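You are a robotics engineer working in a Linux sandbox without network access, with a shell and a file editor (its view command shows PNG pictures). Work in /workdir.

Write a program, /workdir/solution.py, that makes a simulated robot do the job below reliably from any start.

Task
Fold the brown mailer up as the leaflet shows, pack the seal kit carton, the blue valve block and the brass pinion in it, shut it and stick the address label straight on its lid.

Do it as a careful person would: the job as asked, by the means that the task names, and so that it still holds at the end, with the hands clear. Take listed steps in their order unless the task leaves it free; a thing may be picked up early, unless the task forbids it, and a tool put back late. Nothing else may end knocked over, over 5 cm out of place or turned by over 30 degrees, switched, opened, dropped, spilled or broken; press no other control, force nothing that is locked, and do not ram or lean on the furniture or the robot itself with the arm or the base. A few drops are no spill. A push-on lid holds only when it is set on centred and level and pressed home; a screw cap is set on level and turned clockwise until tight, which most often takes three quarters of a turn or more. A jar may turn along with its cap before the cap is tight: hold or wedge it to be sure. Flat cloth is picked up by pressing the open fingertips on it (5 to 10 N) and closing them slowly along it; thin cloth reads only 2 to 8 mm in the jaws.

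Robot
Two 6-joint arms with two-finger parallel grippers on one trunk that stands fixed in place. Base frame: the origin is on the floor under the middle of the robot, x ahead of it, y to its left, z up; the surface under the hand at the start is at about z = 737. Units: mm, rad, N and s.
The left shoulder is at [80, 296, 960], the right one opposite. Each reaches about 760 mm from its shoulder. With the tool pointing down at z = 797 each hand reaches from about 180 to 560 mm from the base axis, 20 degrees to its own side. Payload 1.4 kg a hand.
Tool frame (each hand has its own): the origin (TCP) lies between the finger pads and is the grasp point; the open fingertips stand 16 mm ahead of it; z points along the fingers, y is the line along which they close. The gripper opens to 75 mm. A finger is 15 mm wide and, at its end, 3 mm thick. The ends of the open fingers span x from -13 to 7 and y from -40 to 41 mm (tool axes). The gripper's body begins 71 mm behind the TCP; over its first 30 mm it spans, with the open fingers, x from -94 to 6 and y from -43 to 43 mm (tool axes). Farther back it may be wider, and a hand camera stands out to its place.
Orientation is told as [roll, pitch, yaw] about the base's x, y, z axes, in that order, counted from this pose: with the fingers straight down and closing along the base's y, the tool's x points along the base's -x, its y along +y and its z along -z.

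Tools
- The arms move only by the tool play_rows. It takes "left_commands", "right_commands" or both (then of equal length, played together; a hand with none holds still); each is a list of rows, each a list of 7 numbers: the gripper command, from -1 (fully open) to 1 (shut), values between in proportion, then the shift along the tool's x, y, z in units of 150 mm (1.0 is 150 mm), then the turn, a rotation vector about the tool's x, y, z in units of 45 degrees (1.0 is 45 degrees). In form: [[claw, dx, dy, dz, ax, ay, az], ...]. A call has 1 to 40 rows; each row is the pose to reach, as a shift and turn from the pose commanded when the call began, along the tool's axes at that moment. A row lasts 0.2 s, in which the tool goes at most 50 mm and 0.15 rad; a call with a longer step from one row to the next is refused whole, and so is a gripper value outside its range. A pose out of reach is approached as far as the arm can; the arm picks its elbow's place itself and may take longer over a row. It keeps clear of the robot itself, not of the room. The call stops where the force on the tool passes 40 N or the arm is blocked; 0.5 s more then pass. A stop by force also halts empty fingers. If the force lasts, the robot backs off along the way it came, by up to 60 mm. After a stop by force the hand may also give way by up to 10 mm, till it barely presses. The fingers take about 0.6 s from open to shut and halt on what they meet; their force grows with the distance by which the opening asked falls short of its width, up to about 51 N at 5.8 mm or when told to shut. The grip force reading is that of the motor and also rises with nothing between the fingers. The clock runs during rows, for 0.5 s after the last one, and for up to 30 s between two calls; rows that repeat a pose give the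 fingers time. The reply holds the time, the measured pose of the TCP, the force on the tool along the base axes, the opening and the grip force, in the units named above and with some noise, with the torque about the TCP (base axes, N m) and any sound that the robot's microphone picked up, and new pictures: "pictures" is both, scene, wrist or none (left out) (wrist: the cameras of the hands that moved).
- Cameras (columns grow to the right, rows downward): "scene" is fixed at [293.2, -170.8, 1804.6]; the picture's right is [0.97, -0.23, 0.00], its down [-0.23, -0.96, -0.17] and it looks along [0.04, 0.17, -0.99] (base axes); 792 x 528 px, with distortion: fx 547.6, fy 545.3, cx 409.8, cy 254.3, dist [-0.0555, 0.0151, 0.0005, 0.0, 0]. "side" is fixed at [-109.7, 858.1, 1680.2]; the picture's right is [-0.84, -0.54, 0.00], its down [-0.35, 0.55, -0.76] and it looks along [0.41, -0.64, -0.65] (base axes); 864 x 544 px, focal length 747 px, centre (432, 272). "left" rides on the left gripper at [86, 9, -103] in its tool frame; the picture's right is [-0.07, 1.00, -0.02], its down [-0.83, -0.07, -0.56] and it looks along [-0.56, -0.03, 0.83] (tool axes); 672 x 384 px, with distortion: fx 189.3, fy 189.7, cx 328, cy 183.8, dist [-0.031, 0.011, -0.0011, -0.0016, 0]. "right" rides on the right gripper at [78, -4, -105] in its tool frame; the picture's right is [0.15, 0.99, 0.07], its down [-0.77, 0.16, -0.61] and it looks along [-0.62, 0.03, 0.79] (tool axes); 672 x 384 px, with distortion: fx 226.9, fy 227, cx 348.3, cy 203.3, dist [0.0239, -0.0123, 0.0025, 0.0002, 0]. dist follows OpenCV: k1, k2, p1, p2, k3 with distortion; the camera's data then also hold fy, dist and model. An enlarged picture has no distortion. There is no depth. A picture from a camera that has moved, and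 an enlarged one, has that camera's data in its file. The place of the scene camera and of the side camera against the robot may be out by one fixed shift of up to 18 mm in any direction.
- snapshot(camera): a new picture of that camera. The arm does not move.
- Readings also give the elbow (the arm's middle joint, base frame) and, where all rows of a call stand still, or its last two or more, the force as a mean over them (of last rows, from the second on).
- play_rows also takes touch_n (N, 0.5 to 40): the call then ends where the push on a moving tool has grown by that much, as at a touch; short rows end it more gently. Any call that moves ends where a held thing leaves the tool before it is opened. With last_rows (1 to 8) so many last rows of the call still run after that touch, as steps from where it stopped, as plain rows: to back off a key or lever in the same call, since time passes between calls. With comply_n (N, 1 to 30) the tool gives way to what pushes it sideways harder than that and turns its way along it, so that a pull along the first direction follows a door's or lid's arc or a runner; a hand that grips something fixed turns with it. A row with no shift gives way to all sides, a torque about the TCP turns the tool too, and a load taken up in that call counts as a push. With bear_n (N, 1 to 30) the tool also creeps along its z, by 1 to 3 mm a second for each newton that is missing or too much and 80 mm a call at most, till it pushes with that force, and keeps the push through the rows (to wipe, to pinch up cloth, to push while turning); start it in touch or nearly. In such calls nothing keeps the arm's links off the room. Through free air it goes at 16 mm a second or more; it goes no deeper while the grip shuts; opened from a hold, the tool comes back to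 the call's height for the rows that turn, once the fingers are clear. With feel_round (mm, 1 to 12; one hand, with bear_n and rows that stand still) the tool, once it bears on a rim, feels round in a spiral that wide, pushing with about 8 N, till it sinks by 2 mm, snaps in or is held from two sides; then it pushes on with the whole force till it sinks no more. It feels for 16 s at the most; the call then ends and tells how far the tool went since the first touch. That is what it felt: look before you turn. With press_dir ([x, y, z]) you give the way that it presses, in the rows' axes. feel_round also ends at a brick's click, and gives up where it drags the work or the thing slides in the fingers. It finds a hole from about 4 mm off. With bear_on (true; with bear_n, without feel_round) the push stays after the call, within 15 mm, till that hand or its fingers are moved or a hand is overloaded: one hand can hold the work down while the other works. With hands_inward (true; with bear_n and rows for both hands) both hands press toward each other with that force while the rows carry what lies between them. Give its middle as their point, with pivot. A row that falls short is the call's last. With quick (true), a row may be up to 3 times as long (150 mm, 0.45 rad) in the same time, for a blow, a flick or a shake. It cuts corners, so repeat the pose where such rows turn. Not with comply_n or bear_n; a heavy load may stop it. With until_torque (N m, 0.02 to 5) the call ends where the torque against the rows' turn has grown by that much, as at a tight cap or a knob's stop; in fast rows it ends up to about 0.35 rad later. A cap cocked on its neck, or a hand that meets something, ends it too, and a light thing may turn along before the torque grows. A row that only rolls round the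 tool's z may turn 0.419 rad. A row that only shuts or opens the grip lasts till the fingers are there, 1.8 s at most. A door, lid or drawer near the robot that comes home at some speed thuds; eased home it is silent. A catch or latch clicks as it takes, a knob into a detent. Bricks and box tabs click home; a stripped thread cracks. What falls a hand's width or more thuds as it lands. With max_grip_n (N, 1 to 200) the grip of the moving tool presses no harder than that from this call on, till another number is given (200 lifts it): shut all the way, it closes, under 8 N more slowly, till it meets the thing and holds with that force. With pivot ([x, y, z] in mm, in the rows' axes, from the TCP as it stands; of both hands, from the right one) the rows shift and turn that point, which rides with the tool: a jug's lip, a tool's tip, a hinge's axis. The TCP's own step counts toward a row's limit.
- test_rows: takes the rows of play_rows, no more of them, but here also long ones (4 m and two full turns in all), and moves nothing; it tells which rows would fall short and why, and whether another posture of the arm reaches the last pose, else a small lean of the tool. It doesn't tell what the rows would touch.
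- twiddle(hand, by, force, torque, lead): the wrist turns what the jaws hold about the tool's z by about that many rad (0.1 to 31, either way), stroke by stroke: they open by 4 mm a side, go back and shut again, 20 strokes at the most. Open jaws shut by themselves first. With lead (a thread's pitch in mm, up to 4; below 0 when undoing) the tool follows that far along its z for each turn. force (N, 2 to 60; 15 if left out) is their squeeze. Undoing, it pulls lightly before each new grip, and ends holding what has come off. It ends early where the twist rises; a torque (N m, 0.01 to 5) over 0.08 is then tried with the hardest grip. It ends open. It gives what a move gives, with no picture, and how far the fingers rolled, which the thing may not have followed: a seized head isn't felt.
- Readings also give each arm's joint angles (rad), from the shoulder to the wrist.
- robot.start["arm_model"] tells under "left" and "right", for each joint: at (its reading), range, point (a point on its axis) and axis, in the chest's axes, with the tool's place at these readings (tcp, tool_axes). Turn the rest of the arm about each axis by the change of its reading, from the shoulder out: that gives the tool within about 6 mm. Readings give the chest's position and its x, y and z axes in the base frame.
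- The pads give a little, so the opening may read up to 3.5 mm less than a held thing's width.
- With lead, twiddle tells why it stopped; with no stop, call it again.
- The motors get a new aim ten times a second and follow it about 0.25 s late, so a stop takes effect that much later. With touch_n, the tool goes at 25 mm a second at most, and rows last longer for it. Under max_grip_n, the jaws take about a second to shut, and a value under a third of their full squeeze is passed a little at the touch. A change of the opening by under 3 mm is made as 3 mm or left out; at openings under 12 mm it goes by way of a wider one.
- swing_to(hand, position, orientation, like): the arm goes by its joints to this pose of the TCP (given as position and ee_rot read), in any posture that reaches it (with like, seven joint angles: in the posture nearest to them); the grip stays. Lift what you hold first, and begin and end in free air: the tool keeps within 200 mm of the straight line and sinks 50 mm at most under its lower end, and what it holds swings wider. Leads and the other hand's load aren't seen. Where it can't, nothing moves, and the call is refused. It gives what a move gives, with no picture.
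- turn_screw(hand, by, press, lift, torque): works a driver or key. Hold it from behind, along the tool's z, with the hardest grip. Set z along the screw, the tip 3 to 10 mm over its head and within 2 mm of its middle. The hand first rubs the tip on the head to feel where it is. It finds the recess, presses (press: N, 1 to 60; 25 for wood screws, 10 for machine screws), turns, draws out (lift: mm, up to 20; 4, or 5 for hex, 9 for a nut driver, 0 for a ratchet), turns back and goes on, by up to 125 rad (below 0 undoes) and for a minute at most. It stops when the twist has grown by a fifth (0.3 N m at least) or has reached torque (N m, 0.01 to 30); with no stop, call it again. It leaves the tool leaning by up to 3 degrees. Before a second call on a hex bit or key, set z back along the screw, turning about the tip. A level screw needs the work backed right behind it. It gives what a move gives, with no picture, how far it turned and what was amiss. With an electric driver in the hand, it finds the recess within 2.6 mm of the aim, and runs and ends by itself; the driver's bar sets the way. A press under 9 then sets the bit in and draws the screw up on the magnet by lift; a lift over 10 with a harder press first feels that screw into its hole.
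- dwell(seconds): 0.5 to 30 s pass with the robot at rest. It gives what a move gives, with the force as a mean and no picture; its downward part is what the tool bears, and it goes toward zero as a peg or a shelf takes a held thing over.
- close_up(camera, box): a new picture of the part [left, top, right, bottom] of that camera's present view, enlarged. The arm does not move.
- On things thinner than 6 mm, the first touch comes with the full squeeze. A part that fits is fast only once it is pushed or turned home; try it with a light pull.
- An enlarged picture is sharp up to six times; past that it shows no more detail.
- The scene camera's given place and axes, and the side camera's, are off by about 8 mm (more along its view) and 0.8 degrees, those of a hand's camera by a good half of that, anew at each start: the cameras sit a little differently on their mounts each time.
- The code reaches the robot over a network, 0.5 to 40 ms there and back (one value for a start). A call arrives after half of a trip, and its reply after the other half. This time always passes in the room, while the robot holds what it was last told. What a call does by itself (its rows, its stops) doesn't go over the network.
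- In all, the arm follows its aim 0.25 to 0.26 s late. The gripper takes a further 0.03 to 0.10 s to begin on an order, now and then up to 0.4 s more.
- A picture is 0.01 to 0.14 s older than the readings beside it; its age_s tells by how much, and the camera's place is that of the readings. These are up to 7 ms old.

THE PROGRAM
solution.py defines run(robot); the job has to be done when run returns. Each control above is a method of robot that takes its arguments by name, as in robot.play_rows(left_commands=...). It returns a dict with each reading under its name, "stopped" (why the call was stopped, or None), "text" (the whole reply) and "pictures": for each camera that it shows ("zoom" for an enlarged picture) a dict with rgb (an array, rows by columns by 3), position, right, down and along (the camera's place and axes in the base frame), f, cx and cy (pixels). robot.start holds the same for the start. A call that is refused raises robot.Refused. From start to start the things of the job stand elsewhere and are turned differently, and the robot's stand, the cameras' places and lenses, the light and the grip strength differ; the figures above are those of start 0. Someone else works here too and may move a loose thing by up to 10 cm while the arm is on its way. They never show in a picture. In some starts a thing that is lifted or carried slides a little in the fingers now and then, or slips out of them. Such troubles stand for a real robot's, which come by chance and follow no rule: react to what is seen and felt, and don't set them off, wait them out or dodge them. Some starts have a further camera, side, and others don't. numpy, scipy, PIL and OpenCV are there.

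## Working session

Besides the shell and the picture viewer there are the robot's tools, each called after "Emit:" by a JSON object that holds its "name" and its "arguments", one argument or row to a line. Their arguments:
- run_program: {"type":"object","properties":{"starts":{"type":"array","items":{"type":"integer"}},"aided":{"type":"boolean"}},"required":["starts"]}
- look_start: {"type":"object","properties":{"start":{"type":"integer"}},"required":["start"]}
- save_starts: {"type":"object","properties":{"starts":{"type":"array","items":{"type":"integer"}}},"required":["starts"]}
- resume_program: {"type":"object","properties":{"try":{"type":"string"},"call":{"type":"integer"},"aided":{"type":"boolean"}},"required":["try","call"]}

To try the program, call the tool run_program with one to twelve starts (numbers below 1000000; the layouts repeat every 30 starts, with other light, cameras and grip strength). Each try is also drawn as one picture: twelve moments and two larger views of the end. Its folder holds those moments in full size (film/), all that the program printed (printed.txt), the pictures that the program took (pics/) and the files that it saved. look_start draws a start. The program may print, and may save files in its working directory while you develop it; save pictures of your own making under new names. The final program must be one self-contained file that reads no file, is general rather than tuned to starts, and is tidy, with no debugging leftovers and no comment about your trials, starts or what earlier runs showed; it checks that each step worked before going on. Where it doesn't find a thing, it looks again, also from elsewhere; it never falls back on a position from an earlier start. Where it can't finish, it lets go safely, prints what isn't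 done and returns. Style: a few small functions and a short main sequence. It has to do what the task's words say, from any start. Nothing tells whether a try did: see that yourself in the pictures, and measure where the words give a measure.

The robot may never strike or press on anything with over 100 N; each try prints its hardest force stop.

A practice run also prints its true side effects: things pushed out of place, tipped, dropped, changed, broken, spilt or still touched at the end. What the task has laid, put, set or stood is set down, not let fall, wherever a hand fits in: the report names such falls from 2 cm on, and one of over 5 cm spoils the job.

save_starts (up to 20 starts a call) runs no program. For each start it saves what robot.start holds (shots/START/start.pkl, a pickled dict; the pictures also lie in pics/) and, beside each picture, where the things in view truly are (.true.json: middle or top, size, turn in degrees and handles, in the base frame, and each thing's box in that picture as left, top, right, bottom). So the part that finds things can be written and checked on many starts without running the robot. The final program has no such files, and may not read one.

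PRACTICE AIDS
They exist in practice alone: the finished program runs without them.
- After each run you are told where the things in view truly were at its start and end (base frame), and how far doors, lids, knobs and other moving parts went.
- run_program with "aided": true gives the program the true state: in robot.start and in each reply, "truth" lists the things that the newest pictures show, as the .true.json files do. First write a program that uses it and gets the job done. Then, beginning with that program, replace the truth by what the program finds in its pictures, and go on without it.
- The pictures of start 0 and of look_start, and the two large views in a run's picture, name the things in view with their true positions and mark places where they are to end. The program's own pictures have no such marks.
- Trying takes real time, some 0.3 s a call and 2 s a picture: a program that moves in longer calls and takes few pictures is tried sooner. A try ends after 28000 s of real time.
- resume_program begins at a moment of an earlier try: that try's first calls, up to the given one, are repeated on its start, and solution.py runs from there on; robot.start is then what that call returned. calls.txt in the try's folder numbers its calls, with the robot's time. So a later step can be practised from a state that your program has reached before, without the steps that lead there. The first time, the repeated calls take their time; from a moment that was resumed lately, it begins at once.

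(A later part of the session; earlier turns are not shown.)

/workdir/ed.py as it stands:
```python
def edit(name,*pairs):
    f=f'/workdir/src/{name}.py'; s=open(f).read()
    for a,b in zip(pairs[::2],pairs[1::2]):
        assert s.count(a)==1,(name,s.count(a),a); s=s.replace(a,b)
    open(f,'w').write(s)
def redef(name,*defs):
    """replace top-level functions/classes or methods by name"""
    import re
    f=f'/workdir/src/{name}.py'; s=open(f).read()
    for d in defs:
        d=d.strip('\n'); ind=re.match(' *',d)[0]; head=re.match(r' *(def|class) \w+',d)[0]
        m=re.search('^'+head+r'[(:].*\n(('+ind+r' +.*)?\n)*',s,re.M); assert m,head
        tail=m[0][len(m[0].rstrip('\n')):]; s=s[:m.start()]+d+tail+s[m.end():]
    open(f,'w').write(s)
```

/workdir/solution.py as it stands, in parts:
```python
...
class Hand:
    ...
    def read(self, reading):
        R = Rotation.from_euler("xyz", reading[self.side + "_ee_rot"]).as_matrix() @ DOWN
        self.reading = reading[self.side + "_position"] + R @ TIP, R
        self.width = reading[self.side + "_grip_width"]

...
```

```bash
cd /workdir && cat src/shut.py src/label.py src/main.py src/dev.py
```

```text
# ---------------------------------------------------------------- shutting

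HINGE, TUCK_GRIP = vec(67.5, 0, 74.5), vec(0, 62, 150)
SIDEWAYS, AWAY = attitude((0, -1, -0.75), Z), attitude((0.3, -1, -0.75), Z - X)


def on_lid(angle, p, R=SIDEWAYS, gap=None, force=0 * X, speed=70, wait=0):
    """A waypoint that is given from the hinge of the upright lid, and tips with the lid by `angle`."""
    turn = spin(-angle * Y)
    return to(HINGE + turn @ p, turn @ R, gap, force, speed, wait)


def hold_tuck(bench, hand):
    p = TUCK_GRIP
    bench.reach(hand, *on_lid(0, p + (0, 90, 60), AWAY)[:2])
    bench.work(hand, to(gap=50), on_lid(0, p + (0, 30, 20), AWAY), on_lid(0, p, spin(-8 * Y) @ SIDEWAYS), on_lid(10, p, gap=0, wait=0.6),
               to(force=-10 * Z))
    state(bench, 'hold')  #DEV


def fold_wing(bench, hand):
    """Swings a wing right round onto the lid, and keeps the two pinched together."""
    def straddle(angle, radius, behind, force):
        ahead, y, _ = radius * toward(Y, X, angle) - 3 * toward(X, -Y, angle)
        return on_lid(10, vec((behind - ahead) / 2, 97 + y, 88), SIDEWAYS, max(ahead + behind, 0), force * toward(-X, -Y, angle))

    bench.reach(hand, *on_lid(10, vec(20, 220, 130), AWAY)[:2])
    bench.work(hand, to(gap=0), on_lid(10, vec(20, 147, 88)))
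    for step in (20, 48, 14, 2.5), (50, 48, 14, 3), (75, 48, 14, 3), (95, 46, 14, 3), (120, 44, 10, 2), (145, 42, 4, 1), (165, 38, 2, 0):
        bench.work(hand, straddle(*step))
        state(bench, step[0])  #DEV
    bench.work(hand, on_lid(10, vec(-2, 61, 88), gap=0, wait=0.6), to(force=-10 * Z))
    state(bench, 'pinch'); shot(bench, 'wing', (30, 0, 130))  #DEV


def crease_tuck(bench):
    """The left hand, which has the tuck flap, bends it while the right one holds the lid."""
    for angle in 25, 50, 76, 76, 55, 35:
        turn = spin(-angle * Y)
        bench.work(bench.left, on_lid(10, 129 * Z + turn @ (TUCK_GRIP - 129 * Z), turn @ SIDEWAYS))
        state(bench, angle)  #DEV
        if angle == 88: shot(bench, 'crease', (30, 0, 160))  #DEV


def leave_lid(bench, hand):
    p = bench.where(hand)
    bench.work(hand, to(p), to(gap=18, wait=0.4), to(p + (0, 55, 10), speed=50), to((30, 230, 200), AWAY))
    state(bench, 'left')  #DEV


def tuck_in(bench):
    """The right hand bends the tuck flap round while the left one holds the lid; together they bring it in behind the front wall."""
    holder, hand = bench.left, bench.right

    def pushing(lid, tuck, force):
        along, normal = toward(Z, -X, lid + tuck), toward(-X, -Z, lid + tuck)
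        R = attitude((np.interp(lid + tuck, (90, 170), (0.1, 0.6)), -0.6, -1), Y)
        return to(HINGE + 129 * toward(Z, -X, lid) + 52 * along - 3 * normal - 24 * Y, R, 0, force * normal, 70)

    def both(lid, tuck, force):
        push = pushing(lid, tuck, force)
        hold = on_lid(lid - 4, vec(-2, 61, 88), force=-push[3] * X - np.interp(lid, (20, 50), (8, 2)) * Z)
        bench.move({hand: [bench.box.placed(hand.sign, *push)], holder: [bench.box.placed(holder.sign, *hold)]})
        state(bench, (lid, tuck))  #DEV

    p, R = pushing(24, 10, 0)[:2]
    bench.work(holder, on_lid(28, vec(-2, 61, 88), force=-6 * Z))
    bench.reach(hand, p + (0, 120, 20), R)
    bench.work(hand, pushing(24, 10, 0))
    for tuck, force in (25, 0), (40, 1), (55, 2.5), (70, 4), (85, 5), (100, 6), (112, 6):
        both(32, tuck, force)
    shot(bench, 'tuck', (0, 0, 140))  #DEV
    bench.expect(np.linalg.norm(hand.p - hand.at) < 25 and bench.meets(hand), "the finger has slipped off the tuck flap")
    for lid in 44, 54, 60, 66:
        both(lid, 112, 5)
    shot(bench, 'in', (0, 0, 110))  #DEV
    both(66, 85, 0)


def press_shut(bench):
    """The right hand takes the lid over from the left one, which slips out, and presses it home."""
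    def top(lid):
        return HINGE + 108 * toward(Z, -X, lid) + 2 * Z

    hand, holder, R = bench.right, bench.left, attitude((0.2, -0.5, -1), Y)
    bench.work(hand, to(top(62) + (-55, 0, 20)), to(top(62) + (-20, 0, 40), R), to(top(62) + 15 * Z), to(top(70), force=-5 * Z, speed=50))
    state(bench, 'top')  #DEV
    bench.go(holder, to(gap=12, wait=0.4), to(R=spin(6 * bench.box.R[:, 1]) @ holder.R))
    for x, y, gap in (-6, 61, 14), (-8, 80, 20), (-10, 100, 24), (-10, 140, 26):
        bench.work(holder, on_lid(66, vec(x, y, 88), spin((10 + y / 10) * Y) @ SIDEWAYS, gap, speed=40))
        state(bench, y)  #DEV
    bench.work(holder, to((30, 230, 200), AWAY))
    for lid, force in (70, 3), (78, 4), (86, 5), (90, 8), (90, 15), (90, 20):
        bench.work(hand, to(top(lid), force=-force * Z, speed=40))
        state(bench, (lid, force))  #DEV
    bench.work(hand, to(bench.where(hand)), to(bench.where(hand) + 20 * Z), to((0, 200, 170), wait=2))
    shot(bench, 'shut', (0, 0, 80))  #DEV


def shut_lid(bench):
    hold_tuck(bench, bench.left)
    fold_wing(bench, bench.right)
    crease_tuck(bench)
    leave_lid(bench, bench.left)
    fold_wing(bench, bench.left)
    leave_lid(bench, bench.right)
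    tuck_in(bench)
    press_shut(bench)
    bench.box.folded(90, "front", "back", "lid", "tuck", "left wing", "right wing")


# ---------------------------------------------------------------- the label

def peeling(label, pitch, side):
    """The near finger bends the overhanging end of the label up against the far one; then the hand peels it off."""
    way = toward(X, Y, label.pose[3])
    R, wide = attitude(toward(way, -Z, pitch), side * np.cross(Z, way)), min(20 / np.cos(np.radians(pitch)), 75)

    def lifting(angle, reach, gap, wait=0):
        return to(label.pose[:3] - 14 * way + reach * toward(-way, Z, angle) - 10 * R[:, 2] / R[2, 2] + finger(R, gap, way), R, gap, speed=15, wait=wait)

    start, shut = lifting(0, 45, wide), lifting(40, 34, 0, 1)
    off = shut[0] + 78 * (way + toward(-way, Z, pitch))
    return [to(start[0] - 20 * R[:, 2] + 65 * Z, R, wide), to(start[0] - 20 * R[:, 2], speed=70, wait=0.4), start,
            lifting(0, 32, wide), lifting(18, 31, wide), lifting(36, 31, wide, 0.4), shut,
            to(off, speed=22), to(off - 25 * R[:, 2] + 25 * Z, speed=30)]


def label_grip(bench, sides):
    """The pitch of the hand that takes the label and the side that its camera is on; and the room that they leave it."""
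    grips = [(pitch, side) for side in sides for pitch in (45, 50, 55, 40, 60, 65, 35, 70)]
    return bench.easiest(bench.right, grips, lambda grip: peeling(bench.label, *grip), 7, BODY)


def nudge_feeder(bench):
    """Eases the feeder off and round by a corner, so that a hand fits in between the label and the robot."""
    hand, axes, side = bench.right, spin(bench.label.pose[3] * Z), -np.copysign(1, bench.label.pose[3])
    face, way = bench.label.pose[:3] + axes @ (-27, 50 * side, -28), axes[:, 0]
    bench.go(hand, to(gap=0))
    bench.travel(hand, face - 10 * way + 60 * Z, axes @ attitude((0.15, 0, -1), -side * Y))
    bench.go(hand, to(face - 10 * way, speed=50), to(face + 15 * way, speed=30))
    while (hand.at - face) @ way < 18 and hand.push @ way < 22:
        bench.go(hand, to(force=max(hand.push @ way + 1, 6) * way))
        state(bench, 'nudge')  #DEV
    bench.go(hand, to(face - 3 * way), to(face - 3 * way + 60 * Z))
    find_label(bench)


def on_feeder(view, label):
    """The label is lighter than the table, and the bare feeder darker."""
    face = ground(10 * X, 60, 50, 3) @ spin(label.pose[3] * Z).T + label.pose[:3]
    table = table_colour(view, ground(label.pose[:3] - 75 * Z, 400, 400, 10))
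    log('  feeder', np.nanmedian(sample(view.light, view.pixels(face))) / table.mean())  #DEV
    return np.nanmedian(sample(view.light, view.pixels(face))) > 0.85 * table.mean()


def peel_label(bench):
    find_label(bench)
    hand, label = bench.right, bench.label
    bench.expect(on_feeder(bench.overview(), label), "there is no label on the feeder")
    path = peeling(label, *label_grip(bench, [label.camera_side])[0])
    log('grip', label_grip(bench, [label.camera_side]))  #DEV
    bench.travel(hand, *path[0][:2])
    bench.go(hand, *path[:3])
    short = bench.settle(hand)
    state(bench, 'start')  #DEV
    bench.go(hand, *((p + short, *rest) for p, *rest in path[3:]))
    state(bench, 'peeled')  #DEV
    bench.expect(not on_feeder(bench.view(hand), label), "the label has stayed on the feeder")


def stick_label(bench):
    hand, presser, far = bench.right, bench.left, vec(46, 0, 75)
    R = attitude(toward(X, -Z, 30), Y * bench.label.camera_side * hand.sign)
    bench.reach(hand, far + (-60, 0, 90), R)
    bench.work(hand, to(far + 81 * toward(-X, Z, 47) + 8 * Z, speed=50))
    short = bench.settle(hand) @ bench.box.R * (1, hand.sign, 1)
    state(bench, 'over')  #DEV
    length, aside = bench.free_end(hand)
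    for a, slack in (47, 3), (30, 3), (15, 2), (4, 1):
        bench.work(hand, to(far + short - hand.sign * aside * Y + (length + slack) * toward(-X, Z, a), speed=30))
        state(bench, a)  #DEV
    R = attitude((0, -0.6, -1), Y)
    bench.reach(presser, vec(25, 60, 170), R)
    bench.work(presser, to((25, 0, 100), gap=0), *landing(vec(25, 0, 75), 6))
    state(bench, 'press')  #DEV
    bench.go(hand, to(hand.p + finger(hand.R, 16, Z), gap=16, wait=0.6))
    state(bench, 'open')  #DEV
    for _ in range(3):
        bench.go(hand, to(hand.p - 15 * bench.box.R[:, 0], speed=20))
        state(bench, 'out')  #DEV
    bench.go(hand, to(hand.p + 40 * Z))
    bench.park(hand)
    let_go(bench, presser)


def rub_label(bench):
    hand = bench.left
    bench.reach(hand, vec(43, 10, 128), attitude((0, -0.6, -1), Y))
    for x in 43, 27, 11, -5, -21, -37:
        bench.work(hand, to(gap=0), *landing(vec(x, 0, 74), 6), to(force=-6 * Z), to((x, 0, 84)))
    leave(bench, hand, to((0, 50, 130)))


def check_label(bench):
    """Measures the pale patch on the lid."""
    bench.park()
    bench.locate()
    middle, size, turn = cv2.minAreaRect(bench.pale(ground(75 * Z, 124, 170, 1))[:, :2].astype("f"))
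    log('  pale', np.round(middle, 1), np.round(size), round((turn + 45) % 90 - 45, 1))  #DEV
    bench.expect(np.allclose(sorted(size), (64, 96), atol=10), "the whole label is not to be seen on the lid")
    bench.expect(abs((turn + 45) % 90 - 45) < 6 and np.hypot(*middle) < 15, "the label is not straight and in the middle")


# ---------------------------------------------------------------- the job

SIDES = "right", "left"

# For each step: how the mailer is slid to its place, what is fetched for it, and the ways of doing it.
STEPS = {
    "raise the front wall": (drag, None, [partial(raise_front, side=side) for side in SIDES]),
    "bend the front wall": (drag, None, [partial(bend_front, side=side, y=y) for y in (42, 80) for side in SIDES]),
    **{f"fold the {side} front ear": (shift, None, [partial(fold_front_ear, side=side)]) for side in SIDES[::-1]},
    **{f"fold the {side} back ear": (shift, None, [partial(fold_back_ear, side=side)]) for side in SIDES},
    "roll the left wall": (shift, None, [partial(first_side, ahead=ahead) for ahead in (0, 30, 60)]),
    "roll the right wall": (shift, None, [second_side]),
    **{"pack the " + name: (shift, partial(fetch, name=name), [partial(stow, name=name)]) for name in PARTS},
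    "shut the lid": (shift, None, [shut_lid]),
    "stick the label on": (partial(drag, grip=vec(0, 85, 75)), peel_label, [stick_label]),
    "rub the label down": (partial(drag, grip=vec(0, 85, 75)), None, [rub_label])}


def lay_out(bench):
    """Brings the flat blank to its first place, and has a closer look at it there."""
    clear_parts(bench)
    bench.park()
    bench.locate()
    make_room(bench, next(iter(STEPS)))
    calibrate(bench, bench.box)


def carry_out(bench, name):
    get = STEPS[name][1]
    bench.locate()
    make_room(bench, name)
    if get:
        get(bench)
        bench.locate()
    bench.plan[name].action(bench)
    bench.check_folds()
    del bench.plan[name]


def persist(bench, step):
    """Does a step. If it fails, the hands back off and it is begun anew from how the mailer lies then."""
    before = deepcopy(bench.box.fold)
    for _ in range(2):
        try:  #DEV
            return step(bench)  #DEV
        except Failed as e:  #DEV
            failure(bench, 'RETRY', e)  #DEV
        #FINAL with suppress(Failed):
        #FINAL     return step(bench)
        bench.retreat()
        bench.box.fold = deepcopy(before)
    step(bench)


def run(robot):
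    bench = Bench(robot)
    job = {"find the things": survey, "plan the work": make_plan, "lay the blank out": lay_out,
           **{name: partial(carry_out, name=name) for name in STEPS}, "check the label": check_label}
    try:
        for name in list(job):
            persist(bench, job[name])
            del job[name]
    except Failed as trouble:
        print(f"Stopped: {trouble}. Not done: {', '.join(job)}.")
        with suppress(Failed):
            bench.retreat()


import time, json, pickle, base64, zlib
np.set_printoptions(precision=1, suppress=True, linewidth=200)
RETRUE = True; TRUTH = {}; LAST = {}; CAMS = {}; NPIC = [0]; CALLS = [0]; REPLY = [None]; SOUNDS = []
def log(*a):
    with open('log.txt', 'a') as f: print(*a, file=f)
def short(n): return ''.join(w[0] for w in n.replace('brown mailer ', '').split()).upper()
class Spy:
    def __init__(s, robot):
        s.robot, s.start, s.Refused = robot, robot.start, robot.Refused; s.see(robot.start)
    def see(s, r):
        TRUTH.update({t['name']: t for t in r.get('truth', [])})
        if 't' in r: REPLY[0] = r
        SOUNDS.extend(l for l in r.get('text', '').split('\n') if 'sound' in l.lower() or 'click' in l or 'thud' in l)
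        return r
    def __getattr__(s, n):
        def call(**k):
            r = getattr(s.robot, n)(**k); CALLS[0] += 1
            return s.see(r)
        return call
def true_box():
    m = TRUTH['brown mailer']
    return Mailer(m['centre'][0], m['centre'][1], m['centre'][2] - 1.5, m['yaw'] + 90)
def state(A, tag=''):
    if isinstance(A, Rehearsal): return
    m = TRUTH.get('brown mailer', {})
    loc = A.box.local if A.box else (lambda p: p)
    f = lambda v: ','.join(f'{x:.0f}' for x in v)
    items = {h.side[0]: f"({f(loc(h.at))} e {f(loc(h.p)-loc(h.at))} w{h.width:.0f} F{','.join(f'{x:.1f}' for x in (h.force@A.box.R if A.box else h.force))} N{np.linalg.norm(REPLY[0][h.side+'_ft_force']):.0f})" for h in A.hands}
    for h in A.hands:
        if np.abs(h.at - LAST.get(h.side, 0)).max() < 1.5 and np.abs(h.p - LAST.get(h.side + 'p', 0)).max() < .1: del items[h.side[0]]
        else: LAST[h.side] = h.at; LAST[h.side + 'p'] = h.p
    if m:
        now = np.r_[m['centre'], m['yaw'] + 90, m['tilt']]
        if np.abs(now - LAST.get('m', 0)).max() > 1.5: items['box'] = f(now); LAST['m'] = now
    for k in 'carton', 'block', 'pinion', 'label':
        if NAMES[k] in TRUTH:
            t = TRUTH[NAMES[k]]; now = np.r_[t['centre'], t['yaw'], t['tilt']]
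            if np.abs(now - LAST.setdefault('@' + k, now)).max() > 1.5: p, h = gauge(now[:3], now[3]); items[k] = f(np.r_[loc(p), h - A.box.pose[3], now[4]]); LAST['@' + k] = now
    items.update({short(n): round(t['now']) for n, t in sorted(TRUTH.items()) if 'now' in t and abs(t['now'] - LAST.get(short(n), 0)) > 1.5})
    log(f"[{tag}] {REPLY[0].get('t'):.0f}", ' '.join(f'{k}={v}' for k, v in items.items()), *SOUNDS); SOUNDS.clear()
    LAST.update(items)
def proj(c, P):
    d = np.atleast_2d(P) - c['position']; z = d @ c['along']
    return np.c_[c['cx'] + c['f'] * (d @ c['right']) / z, c['cy'] + c['f'] * (d @ c['down']) / z]
def shot(A, tag='', p=(0, 0, 60), size=260, cam='side'):
    if isinstance(A, Rehearsal): return
    p = A.box(p)
    if cam not in A.robot.start['pictures']: cam = 'scene'
    c = A.robot.start['pictures'][cam]; u = proj(c, p)[0]; r = size * c['f'] / ((p - c['position']) @ c['along']); H, W = c['rgb'].shape[:2]
    box = [int(max(0, u[0] - r)), int(max(0, u[1] - r * .63)), int(min(W, u[0] + r)), int(min(H, u[1] + r * .63))]
    rgb = A.robot.snapshot(camera=cam)['pictures'][cam]['rgb'] if cam in ('left', 'right') else A.robot.close_up(camera=cam, box=box)['pictures']['zoom']['rgb']
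    save(rgb, tag)
def save(rgb, tag=''):
    im = np.ascontiguousarray(rgb[:, :, ::-1]); NPIC[0] += 1
    cv2.putText(im, tag, (5, 50), 0, 0.9, (0, 0, 255), 2)
    cv2.imwrite(f's{NPIC[0]:02d}.jpg', im)
def overlay(view, thing, tag=''):
    im = view.data['rgb'].copy()
    for c, _ in thing.faces():
        P = np.vstack([np.linspace(a, b, 12) for a, b in zip(c, np.roll(c, -1, 0))])
        cv2.polylines(im, [(view.pixels(P) * 16).astype(np.int32)], True, (255, 0, 0), 1, cv2.LINE_AA, 4)
    save(im, tag)
def freeze(o):
    if isinstance(o, (Mailer, Label, Need)): return ('@' + type(o).__name__, freeze(o.__dict__))
    if callable(o): return ('#', o.func.__name__, o.keywords) if isinstance(o, partial) else ('#', o.__name__, {})
    return {k: freeze(v) for k, v in o.items()} if isinstance(o, dict) else o
def thaw(o):
    if isinstance(o, tuple) and isinstance(o[0], str) and o[0][0] == '@':
        n = object.__new__(globals()[o[0][1:]]); n.__dict__.update(thaw(o[1])); return n
    if isinstance(o, tuple) and isinstance(o[0], str) and o[0] == '#': return partial(globals()[o[1]], **o[2])
    return {k: thaw(v) for k, v in o.items()} if isinstance(o, dict) else o
NAMES = dict(mailer='brown mailer', label='address label', carton='seal kit carton', block='blue valve block', pinion='brass pinion')
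GAUGE = []; NK = [0]
def gauge(p, h=0):
    if not GAUGE: return np.array(p, float), h
    T, E = Mailer(*GAUGE[0]), Mailer(*GAUGE[1]); return E(T.local(np.array(p))), h + E.pose[3] - T.pose[3]
def keep(A, *views):
    NK[0] += 1
    if 'DRY' not in globals(): pickle.dump(dict(views=[(v.data, v.hand and v.hand.side, v.reading) for v in views], err={h.side: h.error for h in A.hands}, se=A.scene_error, box=freeze(A.box), truth=TRUTH, gauge=GAUGE, parts=A.parts), open(f'k{NK[0]:02d}.pkl', 'wb'))
def spotted(A, name, score, place, heading, n):
    t = TRUTH.get(NAMES[name]); e = ''
    if t: p, h = gauge(t['centre'], t['yaw']); e = f"err {(place - p)[:2]} {(heading - h + 90) % 360 - 180 if name in ('label', 'mailer') else (heading - h + 90) % 180 - 90:.0f}"
    log(f'  {name} {score:.2f} n{n} {place[:2].round()} {heading:.0f} {e}')
def located(A, view, count, box):
    e = ''
    if TRUTH: T = true_box(); e = f"err {(box.pose - np.append(*gauge(T.pose[:3], T.pose[3])))[[0, 1, 3]]}"
    log(f'  loc k{NK[0]} {count:.2f} {box.pose[[0, 1, 3]].round()} {e}', *(f'{short(k)}={v[0]:.0f}' for k, v in box.fold.items() if v % 90))
    if count < .7: overlay(view, box, f'k{NK[0]}')
def calibrated(A, count, n):
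    if TRUTH: GAUGE[:] = true_box().pose, A.box.pose.copy()
    log('  cal', count, n, A.box.pose, TRUTH and GAUGE[1] - GAUGE[0], A.scene_error, *(h.error[:6] for h in A.hands))
def planned(A):
    out, last = [], None
    for n in A.plan.values():
        at = '(%.0f,%.0f,%.0f)' % tuple(n.place[[0, 1, 3]]); out += [at] * (at != last) + [n.note]; last = at
    log('plan', *out)
def verdict(A):
    if not TRUTH: return
    T = true_box(); L = TRUTH['address label']
    log('VERDICT label', T.local(np.array(L['centre'])), (L['yaw'] + 90 - T.pose[3] + 90) % 180 - 90, L['tilt'], 'lid', T.local(np.array(TRUTH.get('brown mailer lid', L)['centre'])), *(f"{short(n)}={t['now']:.0f}" for n, t in sorted(TRUTH.items()) if 'now' in t and abs(t['now'] - 90) > 3))
def checkpoint(A, name):
    cams = {k: dict(c, rgb=c['rgb'].shape) for k, c in A.robot.start['pictures'].items()}
    rest = freeze({k: v for k, v in A.__dict__.items() if k not in ('robot', 'hands', 'left', 'right', 'heard')})
    open(f'ck_{name}.pkl', 'wb').write(zlib.compress(pickle.dumps(dict(call=CALLS[0], hands=[h.__dict__ for h in A.hands], rest=rest, cams=cams, truth=TRUTH, gauge=GAUGE))))
    log(f'== {name} call {CALLS[0]}')
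def run(robot):
    import traceback
    robot = Spy(robot); A = Bench(robot); names = [n for n, _ in STAGES]; first = 0
    if RESUME:
        d = pickle.loads(zlib.decompress(base64.b64decode(RESUME[1]))); first = names.index(RESUME[0]); CALLS[0] = d['call']
        for h, s in zip(A.hands, d['hands']): h.__dict__.update(s)
        A.__dict__.update(thaw(d['rest'])); TRUTH.update(d['truth']); GAUGE[:] = d['gauge']
        robot.start = dict(robot.start, pictures={k: dict(c, rgb=np.zeros(c['rgb'], np.uint8)) for k, c in d['cams'].items()})
    try:
        for name, step in STAGES[first:]:
            checkpoint(A, name)
            if name == STOP: break
            step(A); state(A, name + ' done')
    except Exception as e:
        failure(A, 'EXC', e)
def failure(A, kind, e):
    import traceback
    log(kind, repr(e)[:130], *[f'{f.name}:{f.lineno}' for f in traceback.extract_tb(e.__traceback__) if f.name not in ('run', 'persist', 'work', 'go', 'move', 'play', 'note', 'expect', '<lambda>')]); state(A, 'exc')
    log(*[l for l in REPLY[0]['text'].split('\n') if 'reach' in l]); shot(A, kind)
STAGES = [('survey', lambda A: persist(A, survey)), ('setup', make_plan), ('layout', lambda A: persist(A, lay_out))] + [(k, lambda A, n=n: persist(A, partial(carry_out, name=n))) for k, n in zip('front bend earL earR bearR bearL rollL rollR carton block pinion shut label rub'.split(), STEPS)] + [('end', lambda A: (A.park(), A.robot.snapshot(camera='scene'), verdict(A), shot(A, 'end', (0, 0, 74), 150), check_label(A)))]
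def wrench(A, h, about):
    q = joints(h.sign, *h.reading); P, W = chain(h.sign, q)
    w = np.linalg.solve(np.c_[np.cross(W, h.reading[0] - P), W], (joints(h.sign, *h.aim) - q) * STIFFNESS)
    return w[:3] @ A.box.R, (w[3:] + np.cross(h.at - A.box(about), w[:3])) @ A.box.R
def tipshot(A, h, tag='', r=70):
    c = A.robot.snapshot(camera=h.side)['pictures'][h.side]; u = proj(c, h.reading[0])[0]
    save(A.robot.close_up(camera=h.side, box=[int(u[0] - r), int(u[1] - r * .6), int(u[0] + r), int(u[1] + r * .6)])['pictures']['zoom']['rgb'], tag)
```

```bash
cd /workdir && cp -r src old/src_087b && python3 - <<'E'
exec(open('/workdir/ed.py').read())
edit('label','(47, 3), (30, 3), (15, 2), (4, 1)','(47, 0), (30, 0), (15, -1), (4, -2)')
E
./mkfinal && grep -n "log(\|DEV\|FINAL" solution.py | head; cat dry.py | head -60
```

```text
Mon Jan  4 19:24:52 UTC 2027
1598 lines; longest 174
385:        return np.log(light[:, 4:-8] / light[:, 8:-4])
563:    shades = np.nan_to_num(np.log((rgb + 15) / (table + 15)), nan=-1) @ vec((0.3, 0.3, 0.3), (1, 0, -1), (-1, 2, -1)).T
"""Kinematic dry run of solution.py against a saved start (no physics): dry.py START [x y heading]"""
import sys,pickle,json,glob,os,runpy,traceback,numpy as np
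exec(open('/workdir/geo.py').read())
SG={'left':1,'right':-1}
class Mock:
    class Refused(Exception): pass
    def __init__(s,n,box=None):
        s.start=pickle.load(open(f'/workdir/shots/{n}/start.pkl','rb'))
        s.start['truth']=sum([json.load(open(f))['things'] for f in sorted(glob.glob(f'/workdir/shots/{n}/pics/*.true.json'),key=lambda f:'scene' not in f)],[])
        if box: s.start['truth'][0]['centre'][:2]=box[:2]; s.start['truth'][0]['yaw']=box[2]-90
        s.pose={h:(np.array(s.start[h+'_position']),Rotation.from_euler('xyz',s.start[h+'_ee_rot']).as_matrix()@DOWN) for h in SG}
        s.t=0; s.n=0; s.said={}; s.gap={h:75 for h in SG}; s.z=s.start['truth'][0]['centre'][2]
    def say(s,h,kind,v):
        key=(h,kind,' '.join(f'{f.name}:{f.lineno}' for f in traceback.extract_stack() if 'solution' in f.filename and f.name not in('go','move','work','call','run','swing','reach','play','<lambda>','<listcomp>','<dictcomp>','carry_out','make_room','persist','lay_out')))
        s.said[key]=min(v,s.said.get(key,99))
    def check(s,h):
        tip=lambda h:(SG[h],s.pose[h][0]+s.pose[h][1]@TIP,s.pose[h][1])
        l=leeway(*tip(h))
        if l<2:
            q=joints(*tip(h)); s.say(h,'far' if q[2]<26 else f'J{np.minimum(q-JOINT_RANGE[:,0],JOINT_RANGE[:,1]-q).argmin()+1}',l)
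        a=arm(*tip(h),s.gap[h]); o='left' if h=='right' else 'right'
        if bodydist(a)<13: s.say(h,'BODY',bodydist(a))
        if np.linalg.norm(s.pose[h][0]-s.pose[o][0])<380:
            d=armdist(a,arm(*tip(o),s.gap[o]))
            if d<16: s.say('','ARMS',d)
    def reply(s):
        r=dict(s.start); r['t']=round(s.t,1); s.n+=1
        for h in SG:
            r[h+'_position']=s.pose[h][0].tolist(); r[h+'_ee_rot']=Rotation.from_matrix(s.pose[h][1]@DOWN).as_euler('xyz').tolist(); r[h+'_grip_width']=s.gap[h]
        r['pictures']=dict(r['pictures'],zoom=r['pictures']['scene']); return r
    def swing_to(s,hand,position,orientation,**k):
        s.pose[hand]=(np.array(position),Rotation.from_euler('xyz',orientation).as_matrix()@DOWN); s.check(hand); s.t+=1.2; return s.reply()
    def play_rows(s,**k):
        p0=dict(s.pose); hs=[h for h in SG if h+'_commands' in k]
        for i in range(len(k[hs[0]+'_commands'])):
            for h in hs:
                r=np.array(k[h+'_commands'][i]); p,R=p0[h]; new=(p+R@r[1:4]*150,R@spin(r[4:]*45))
                if np.linalg.norm(new[0]-s.pose[h][0])>50: s.say(h,'step',0)
                if Rotation.from_matrix(new[1].T@s.pose[h][1]).magnitude()>.15: s.say(h,'turnstep',0)
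                s.pose[h]=new; s.gap[h]=(1-r[0])*37.5
            for h in hs: s.check(h)
            s.t+=.2
        s.t+=.5; return s.reply()
    def __getattr__(s,n): return lambda **k: s.reply()
import tempfile; os.chdir(tempfile.mkdtemp())
G={}; exec(compile(open('/workdir/solution.py').read().replace(os.environ.get('OLD','@@'),os.environ.get('NEW','')),'solution.py','exec'),G)
box=[float(x) for x in sys.argv[2:5]] or list(G.get('WORK',[]))
m=Mock(int(sys.argv[1]),box)
def fakespot(view,pat,*a):
    name=next((k for k,v in G['PATTERNS'].items() if v is pat),'mailer')
    if name in BENCH[0].parts: return (1,*BENCH[0].parts[name])
    t=G['TRUTH'][G['NAMES'][name]]; return 1,vec(*t['centre'][:2],m.z-1.5),(t['yaw']+90*(name in('mailer','label')))*(name!='pinion')
def fakemap(A):
    top=pickle.load(open('/workdir/tops.pkl','rb'))[int(sys.argv[1])%30]; T=G['TABLE']; full=np.zeros(top.shape,np.uint8)
    cv2.fillConvexPoly(full,cv2.convexHull(cv2.findNonZero(top.astype(np.uint8))),1)
    top=top|(full>0)&((T[...,0]<590)|(abs(T[...,1])>380)); A.free_top=5*(ndimage.distance_transform_edt(top)-ndimage.distance_transform_edt(~top))
_wd=G['Bench'].withdraw; _rel=G['release']; _sa=G['set_aside']; DROP=[]
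def wd(A,h): DROP.append((h.p*LEVEL+(m.z-1.5)*Z,None)); _wd(A,h)
def rel(A): h=A.left; DROP.append((h.p*LEVEL+(m.z-1.5)*Z,np.degrees(np.arctan2(-h.R[0,1],h.R[1,1])))); _rel(A)
def sa(A,name,b):
```

Emit:
{"name": "run_program", "arguments": {
  "starts": [97,200,201]
}}

```text
start 97: the program ran to its end; ended at 770 s after 457 calls; force stops 0; side effects: none; picture: runs/089_start97/film.png
truly, at the start (base frame, mm): brown mailer middle [370.0, -35.0, 734.0], turned -100.0 degrees; seal kit carton middle [682.0, 190.0, 741.0], turned -86.0 degrees; brown mailer inside top [374.0, -36.0, 736.0], turned -100.0 degrees; blue valve block middle [361.0, 331.0, 740.0], turned 4.0 degrees; brass pinion middle [291.0, 307.0, 741.0], turned 102.0 degrees; address label middle [365.0, -475.0, 808.0], turned -114.0 degrees; brown mailer front wall middle [269.0, -17.0, 734.0], turned to 0.0 degrees (shut 90.0, open 0.0); brown mailer right outer wall middle [345.0, -178.0, 734.0], turned to -0.0 degrees (shut 90.0, open 0.0); brown mailer right front ear middle [246.0, -151.0, 734.0], turned to -0.0 degrees (shut 90.0, open 0.0); brown mailer right wall top middle [338.0, -217.0, 734.0], turned to 0.0 degrees (shut 90.0, open 0.0); brown mailer back wall middle [471.0, -53.0, 734.0], turned to -0.0 degrees (shut 90.0, open 0.0); brown mailer right back ear middle [447.0, -186.0, 734.0], turned to 0.0 degrees (shut 90.0, open 0.0); brown mailer right inner wall middle [331.0, -256.0, 734.0], turned to 0.0 degrees (shut 90.0, open 0.0); brown mailer left front ear middle [293.0, 115.0, 734.0], turned to -0.0 degrees (shut 90.0, open 0.0); brown mailer left outer wall middle [395.0, 108.0, 734.0], turned to 0.0 degrees (shut 90.0, open 0.0); brown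 mailer left wall top middle [402.0, 147.0, 734.0], turned to 0.0 degrees (shut 90.0, open 0.0)
truly, at the end (base frame, mm): brown mailer middle [441.0, -24.0, 734.0], turned -90.0 degrees; seal kit carton middle [443.0, -69.0, 744.0], turned 0.0 degrees; brown mailer inside top [445.0, -24.0, 736.0], turned -90.0 degrees; blue valve block middle [446.0, 25.0, 743.0], turned -1.0 degrees; brass pinion middle [431.0, -10.0, 744.0], turned 92.0 degrees; address label middle [439.0, -25.0, 807.0], turned -90.0 degrees; label feeder middle [397.0, -489.0, 770.0], turned -114.0 degrees
truly, parts that move: brown mailer front wall turns from 90 (shut) to 0 (open) degrees: 0 at the start, 0 to 148.6 on the way, 89.3 at the end; brown mailer right outer wall turns from 90 (shut) to 0 (open) degrees: -0 at the start, -5.3 to 90.2 on the way, 89.7 at the end; brown mailer right front ear turns from 90 (shut) to 0 (open) degrees: -0 at the start, -32.5 to 161.1 on the way, 89.6 at the end; brown mailer right wall top turns from 90 (shut) to 0 (open) degrees: 0 at the start, -1.2 to 99.2 on the way, 80.3 at the end; brown mailer back wall turns from 90 (shut) to 0 (open) degrees: -0 at the start, -0 to 91.1 on the way, 90.9 at the end; brown mailer right back ear turns from 90 (shut) to 0 (open) degrees: 0 at the start, 0 to 158.1 on the way, 89.6 at the end; brown mailer right inner wall turns from 90 (shut) to 0 (open) degrees: 0 at the start, -0.8 to 104.9 on the way, 99.1 at the end; brown mailer left front ear turns from 90 (shut) to 0 (open) degrees: -0 at the start, -32.7 to 159 on the way, 89.6 at the end

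start 200: the program ran to its end; ended at 801 s after 492 calls; force stops 0; side effects: none; picture: runs/089_start200/film.png
truly, at the start (base frame, mm): brown mailer middle [414.0, -131.0, 738.0], turned -103.0 degrees; seal kit carton middle [449.0, 311.0, 745.0], turned 6.0 degrees; brown mailer inside top [418.0, -132.0, 740.0], turned -103.0 degrees; blue valve block middle [613.0, 108.0, 745.0], turned 14.0 degrees; brass pinion middle [464.0, 188.0, 745.0], turned -50.0 degrees; address label middle [426.0, -537.0, 812.0], turned -88.0 degrees; label feeder middle [461.0, -536.0, 774.0], turned -88.0 degrees; brown mailer right inner wall middle [365.0, -350.0, 738.0], turned to 0.0 degrees (shut 90.0, open 0.0); brown mailer right wall top middle [374.0, -311.0, 738.0], turned to 0.0 degrees (shut 90.0, open 0.0); brown mailer right outer wall middle [383.0, -272.0, 738.0], turned to -0.0 degrees (shut 90.0, open 0.0); brown mailer right front ear middle [286.0, -240.0, 738.0], turned to -0.0 degrees (shut 90.0, open 0.0); brown mailer right back ear middle [484.0, -285.0, 738.0], turned to 0.0 degrees (shut 90.0, open 0.0); brown mailer right lid wing middle [587.0, -297.0, 738.0], turned to 0.0 degrees (shut 90.0, open 0.0)
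truly, at the end (base frame, mm): brown mailer middle [441.0, -6.0, 738.0], turned -74.0 degrees; seal kit carton middle [456.0, -48.0, 748.0], turned 16.0 degrees; brown mailer inside top [445.0, -5.0, 740.0], turned -74.0 degrees; blue valve block middle [429.0, 44.0, 748.0], turned 16.0 degrees; brass pinion middle [433.0, 2.0, 748.0], turned -70.0 degrees; address label middle [442.0, -8.0, 811.0], turned -75.0 degrees
truly, parts that move: brown mailer right inner wall turns from 90 (shut) to 0 (open) degrees: 0 at the start, -0.8 to 105.8 on the way, 98.7 at the end; brown mailer right wall top turns from 90 (shut) to 0 (open) degrees: 0 at the start, -1.2 to 99.3 on the way, 80.7 at the end; brown mailer right outer wall turns from 90 (shut) to 0 (open) degrees: -0 at the start, -5.8 to 90.3 on the way, 89.7 at the end; brown mailer right front ear turns from 90 (shut) to 0 (open) degrees: -0 at the start, -29.3 to 158.9 on the way, 89.6 at the end; brown mailer right back ear turns from 90 (shut) to 0 (open) degrees: 0 at the start, 0 to 155.5 on the way, 89.6 at the end; brown mailer right lid wing turns from 90 (shut) to 0 (open) degrees: 0 at the start, 0 to 172 on the way, 103.1 at the end; brown mailer left inner wall turns from 90 (shut) to 0 (open) degrees: 0 at the start, -0.7 to 108.2 on the way, 99.9 at the end; brown mailer left wall top turns from 90 (shut) to 0 (open) degrees: 0 at the start, -1.2 to 91.3 on the way, 79.4 at the end

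start 201: the program ran to its end; ended at 1427 s after 925 calls; force stops 0; side effects: none; picture: runs/089_start201/film.png
truly, at the start (base frame, mm): brown mailer middle [265.0, 191.0, 736.0], turned -111.0 degrees; seal kit carton middle [384.0, 546.0, 742.0], turned -26.0 degrees; brown mailer inside top [269.0, 190.0, 738.0], turned -111.0 degrees; blue valve block middle [125.0, 603.0, 743.0], turned 21.0 degrees; brass pinion middle [259.0, 638.0, 743.0], turned -5.0 degrees; address label middle [359.0, -210.0, 810.0], turned -84.0 degrees; brown mailer right back ear middle [311.0, 29.0, 736.0], turned to 0.0 degrees (shut 90.0, open 0.0); brown mailer right outer wall middle [213.0, 56.0, 736.0], turned to -0.0 degrees (shut 90.0, open 0.0); brown mailer right wall top middle [199.0, 19.0, 736.0], turned to 0.0 degrees (shut 90.0, open 0.0); brown mailer right inner wall middle [185.0, -18.0, 736.0], turned to 0.0 degrees (shut 90.0, open 0.0); brown mailer right lid wing middle [412.0, 2.0, 736.0], turned to 0.0 degrees (shut 90.0, open 0.0); brown mailer back wall middle [361.0, 155.0, 736.0], turned to -0.0 degrees (shut 90.0, open 0.0); brown mailer right front ear middle [122.0, 102.0, 736.0], turned to -0.0 degrees (shut 90.0, open 0.0); brown mailer lid middle [456.0, 118.0, 736.0], turned to -0.0 degrees (shut 90.0, open 0.0); label feeder middle [394.0, -206.0, 772.0], turned -84.0 degrees; brown mailer front wall middle [169.0, 228.0, 736.0], turned to 0.0 degrees (shut 90.0, open 0.0)
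truly, at the end (base frame, mm): brown mailer middle [302.0, 100.0, 736.0], turned -96.0 degrees; seal kit carton middle [384.0, 546.0, 742.0], turned -26.0 degrees; brown mailer inside top [306.0, 100.0, 738.0], turned -96.0 degrees; blue valve block middle [125.0, 603.0, 743.0], turned 21.0 degrees; brass pinion middle [259.0, 638.0, 743.0], turned -5.0 degrees; address label middle [359.0, -210.0, 810.0], turned -84.0 degrees
truly, parts that move: brown mailer right back ear turns from 90 (shut) to 0 (open) degrees: 0 at the start, 0 to 0.6 on the way, 0.6 at the end; brown mailer right outer wall turns from 90 (shut) to 0 (open) degrees: -0 at the start, -0 to 0.4 on the way, -0 at the end; brown mailer right wall top turns from 90 (shut) to 0 (open) degrees: 0 at the start, 0 to 0.1 on the way, 0 at the end; brown mailer right inner wall turns from 90 (shut) to 0 (open) degrees: 0 at the start, 0 to 0 on the way, -0 at the end; brown mailer right lid wing turns from 90 (shut) to 0 (open) degrees: 0 at the start, 0 to 0.2 on the way, 0.2 at the end; brown mailer back wall turns from 90 (shut) to 0 (open) degrees: -0 at the start, -0 to -0 on the way, -0 at the end; brown mailer right front ear turns from 90 (shut) to 0 (open) degrees: -0 at the start, -40.4 to -0 on the way, -19.2 at the end; brown mailer lid turns from 90 (shut) to 0 (open) degrees: -0 at the start, -0 to -0 on the way, 0 at the end
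Stopped: a pose was out of reach. Not done: fold the right front ear, fold the right back ear, fold the left back ear, roll the left wall, roll the right wall, pack the carton, pack the block, pack the pinion, shut the lid, stick the label on, rub the label down, check the label.
```

View /workdir/runs/089_start201/film.png

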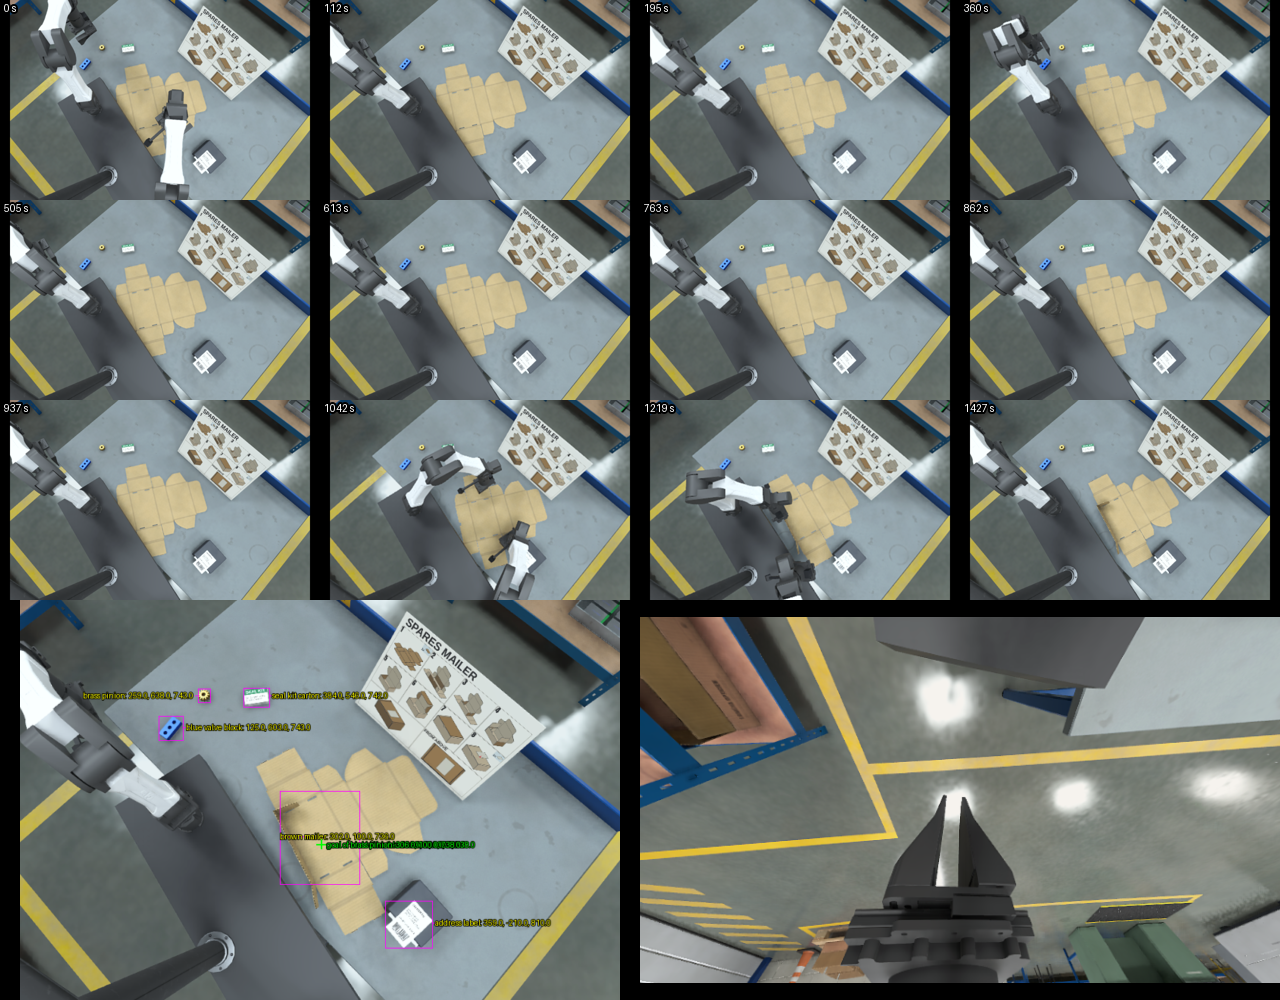

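```bash
cd /workdir && ls runs/089_start201 runs/089_start201/pics | head -120 | tr '\n' ' '; head -5 runs/089_start201/calls.txt; cat sm lg | head -40
```

```text
runs/089_start201: calls.txt film film.png pics printed.txt solution.py  runs/089_start201/pics: 000_left.json 000_left.png 000_right.json 000_right.png 000_scene.json 000_scene.png 000_side.json 000_side.png 003_scene.json 003_scene.png 006_left.json 006_left.png 008_left.json 008_left.png 011_left.json 011_left.png 013_left.json 013_left.png 015_left.json 015_left.png 017_left.json 017_left.png 022_right.json 022_right.png 024_right.json 024_right.png 026_right.json 026_right.png 029_right.json 029_right.png 031_right.json 031_right.png 033_right.json 033_right.png 035_zoom.json 035_zoom.png 036_scene.json 036_scene.png 037_zoom.json 037_zoom.png 038_scene.json 038_scene.png 039_scene.json 039_scene.png 041_left.json 041_left.png 045_left.json 045_left.png 049_right.json 049_right.png 051_scene.json 051_scene.png 052_scene.json 052_scene.png 053_scene.json 053_scene.png 054_scene.json 054_scene.png 055_scene.json 055_scene.png 060_left.json 060_left.png 063_scene.json 063_scene.png 065_left.json 065_left.png 069_left.json 069_left.png 072_right.json 072_right.png 075_scene.json 075_scene.png 077_left.json 077_left.png 081_left.json 081_left.png 084_right.json 084_right.png 090_left.json 090_left.png 093_scene.json 093_scene.png 095_left.json 095_left.png 098_left.json 098_left.png 102_right.json 102_right.png 104_scene.json 104_scene.png 106_left.json 106_left.png 109_left.json 109_left.png 113_right.json 113_right.png 118_left.json 118_left.png 122_scene.json 122_scene.png 124_left.json 124_left.png 127_left.json 127_left.png 131_right.json 131_right.png 133_scene.json 133_scene.png 135_left.json 135_left.png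 138_left.json 1 1.2 s swing_to
2 3.7 s swing_to
3 3.7 s snapshot
4 4.8 s play_rows
5 6.9 s swing_to
#!/bin/bash
# sm RUNPREFIX : summary
cd /workdir; date; for d in $(ls -d runs/$1* | sort -V); do echo "# $d: $(grep '^== ' $d/log.txt | tail -n 1), drags $(( $(grep -c '^\[drag' $d/log.txt) / 2 )), lifts $(grep -c '^\[lift' $d/log.txt), presses $(grep -c '^\[sq' $d/log.txt)"; grep -E '^(RETRY|EXC|VERDICT|NOTE)' $d/log.txt | sed 's/  */ /g' | cut -c1-${2:-260}; done
#!/bin/bash
# lg RUN_startN FROM TO [width]
echo "#### $1"; sed -n "/^== $2 /,/^== $3 /p" /workdir/runs/$1/log.txt | grep -v ' done\]' | sed 's/  */ /g; s/-0\.0/0/g; s/\[ /[/g' | cut -c1-${4:-170}
```

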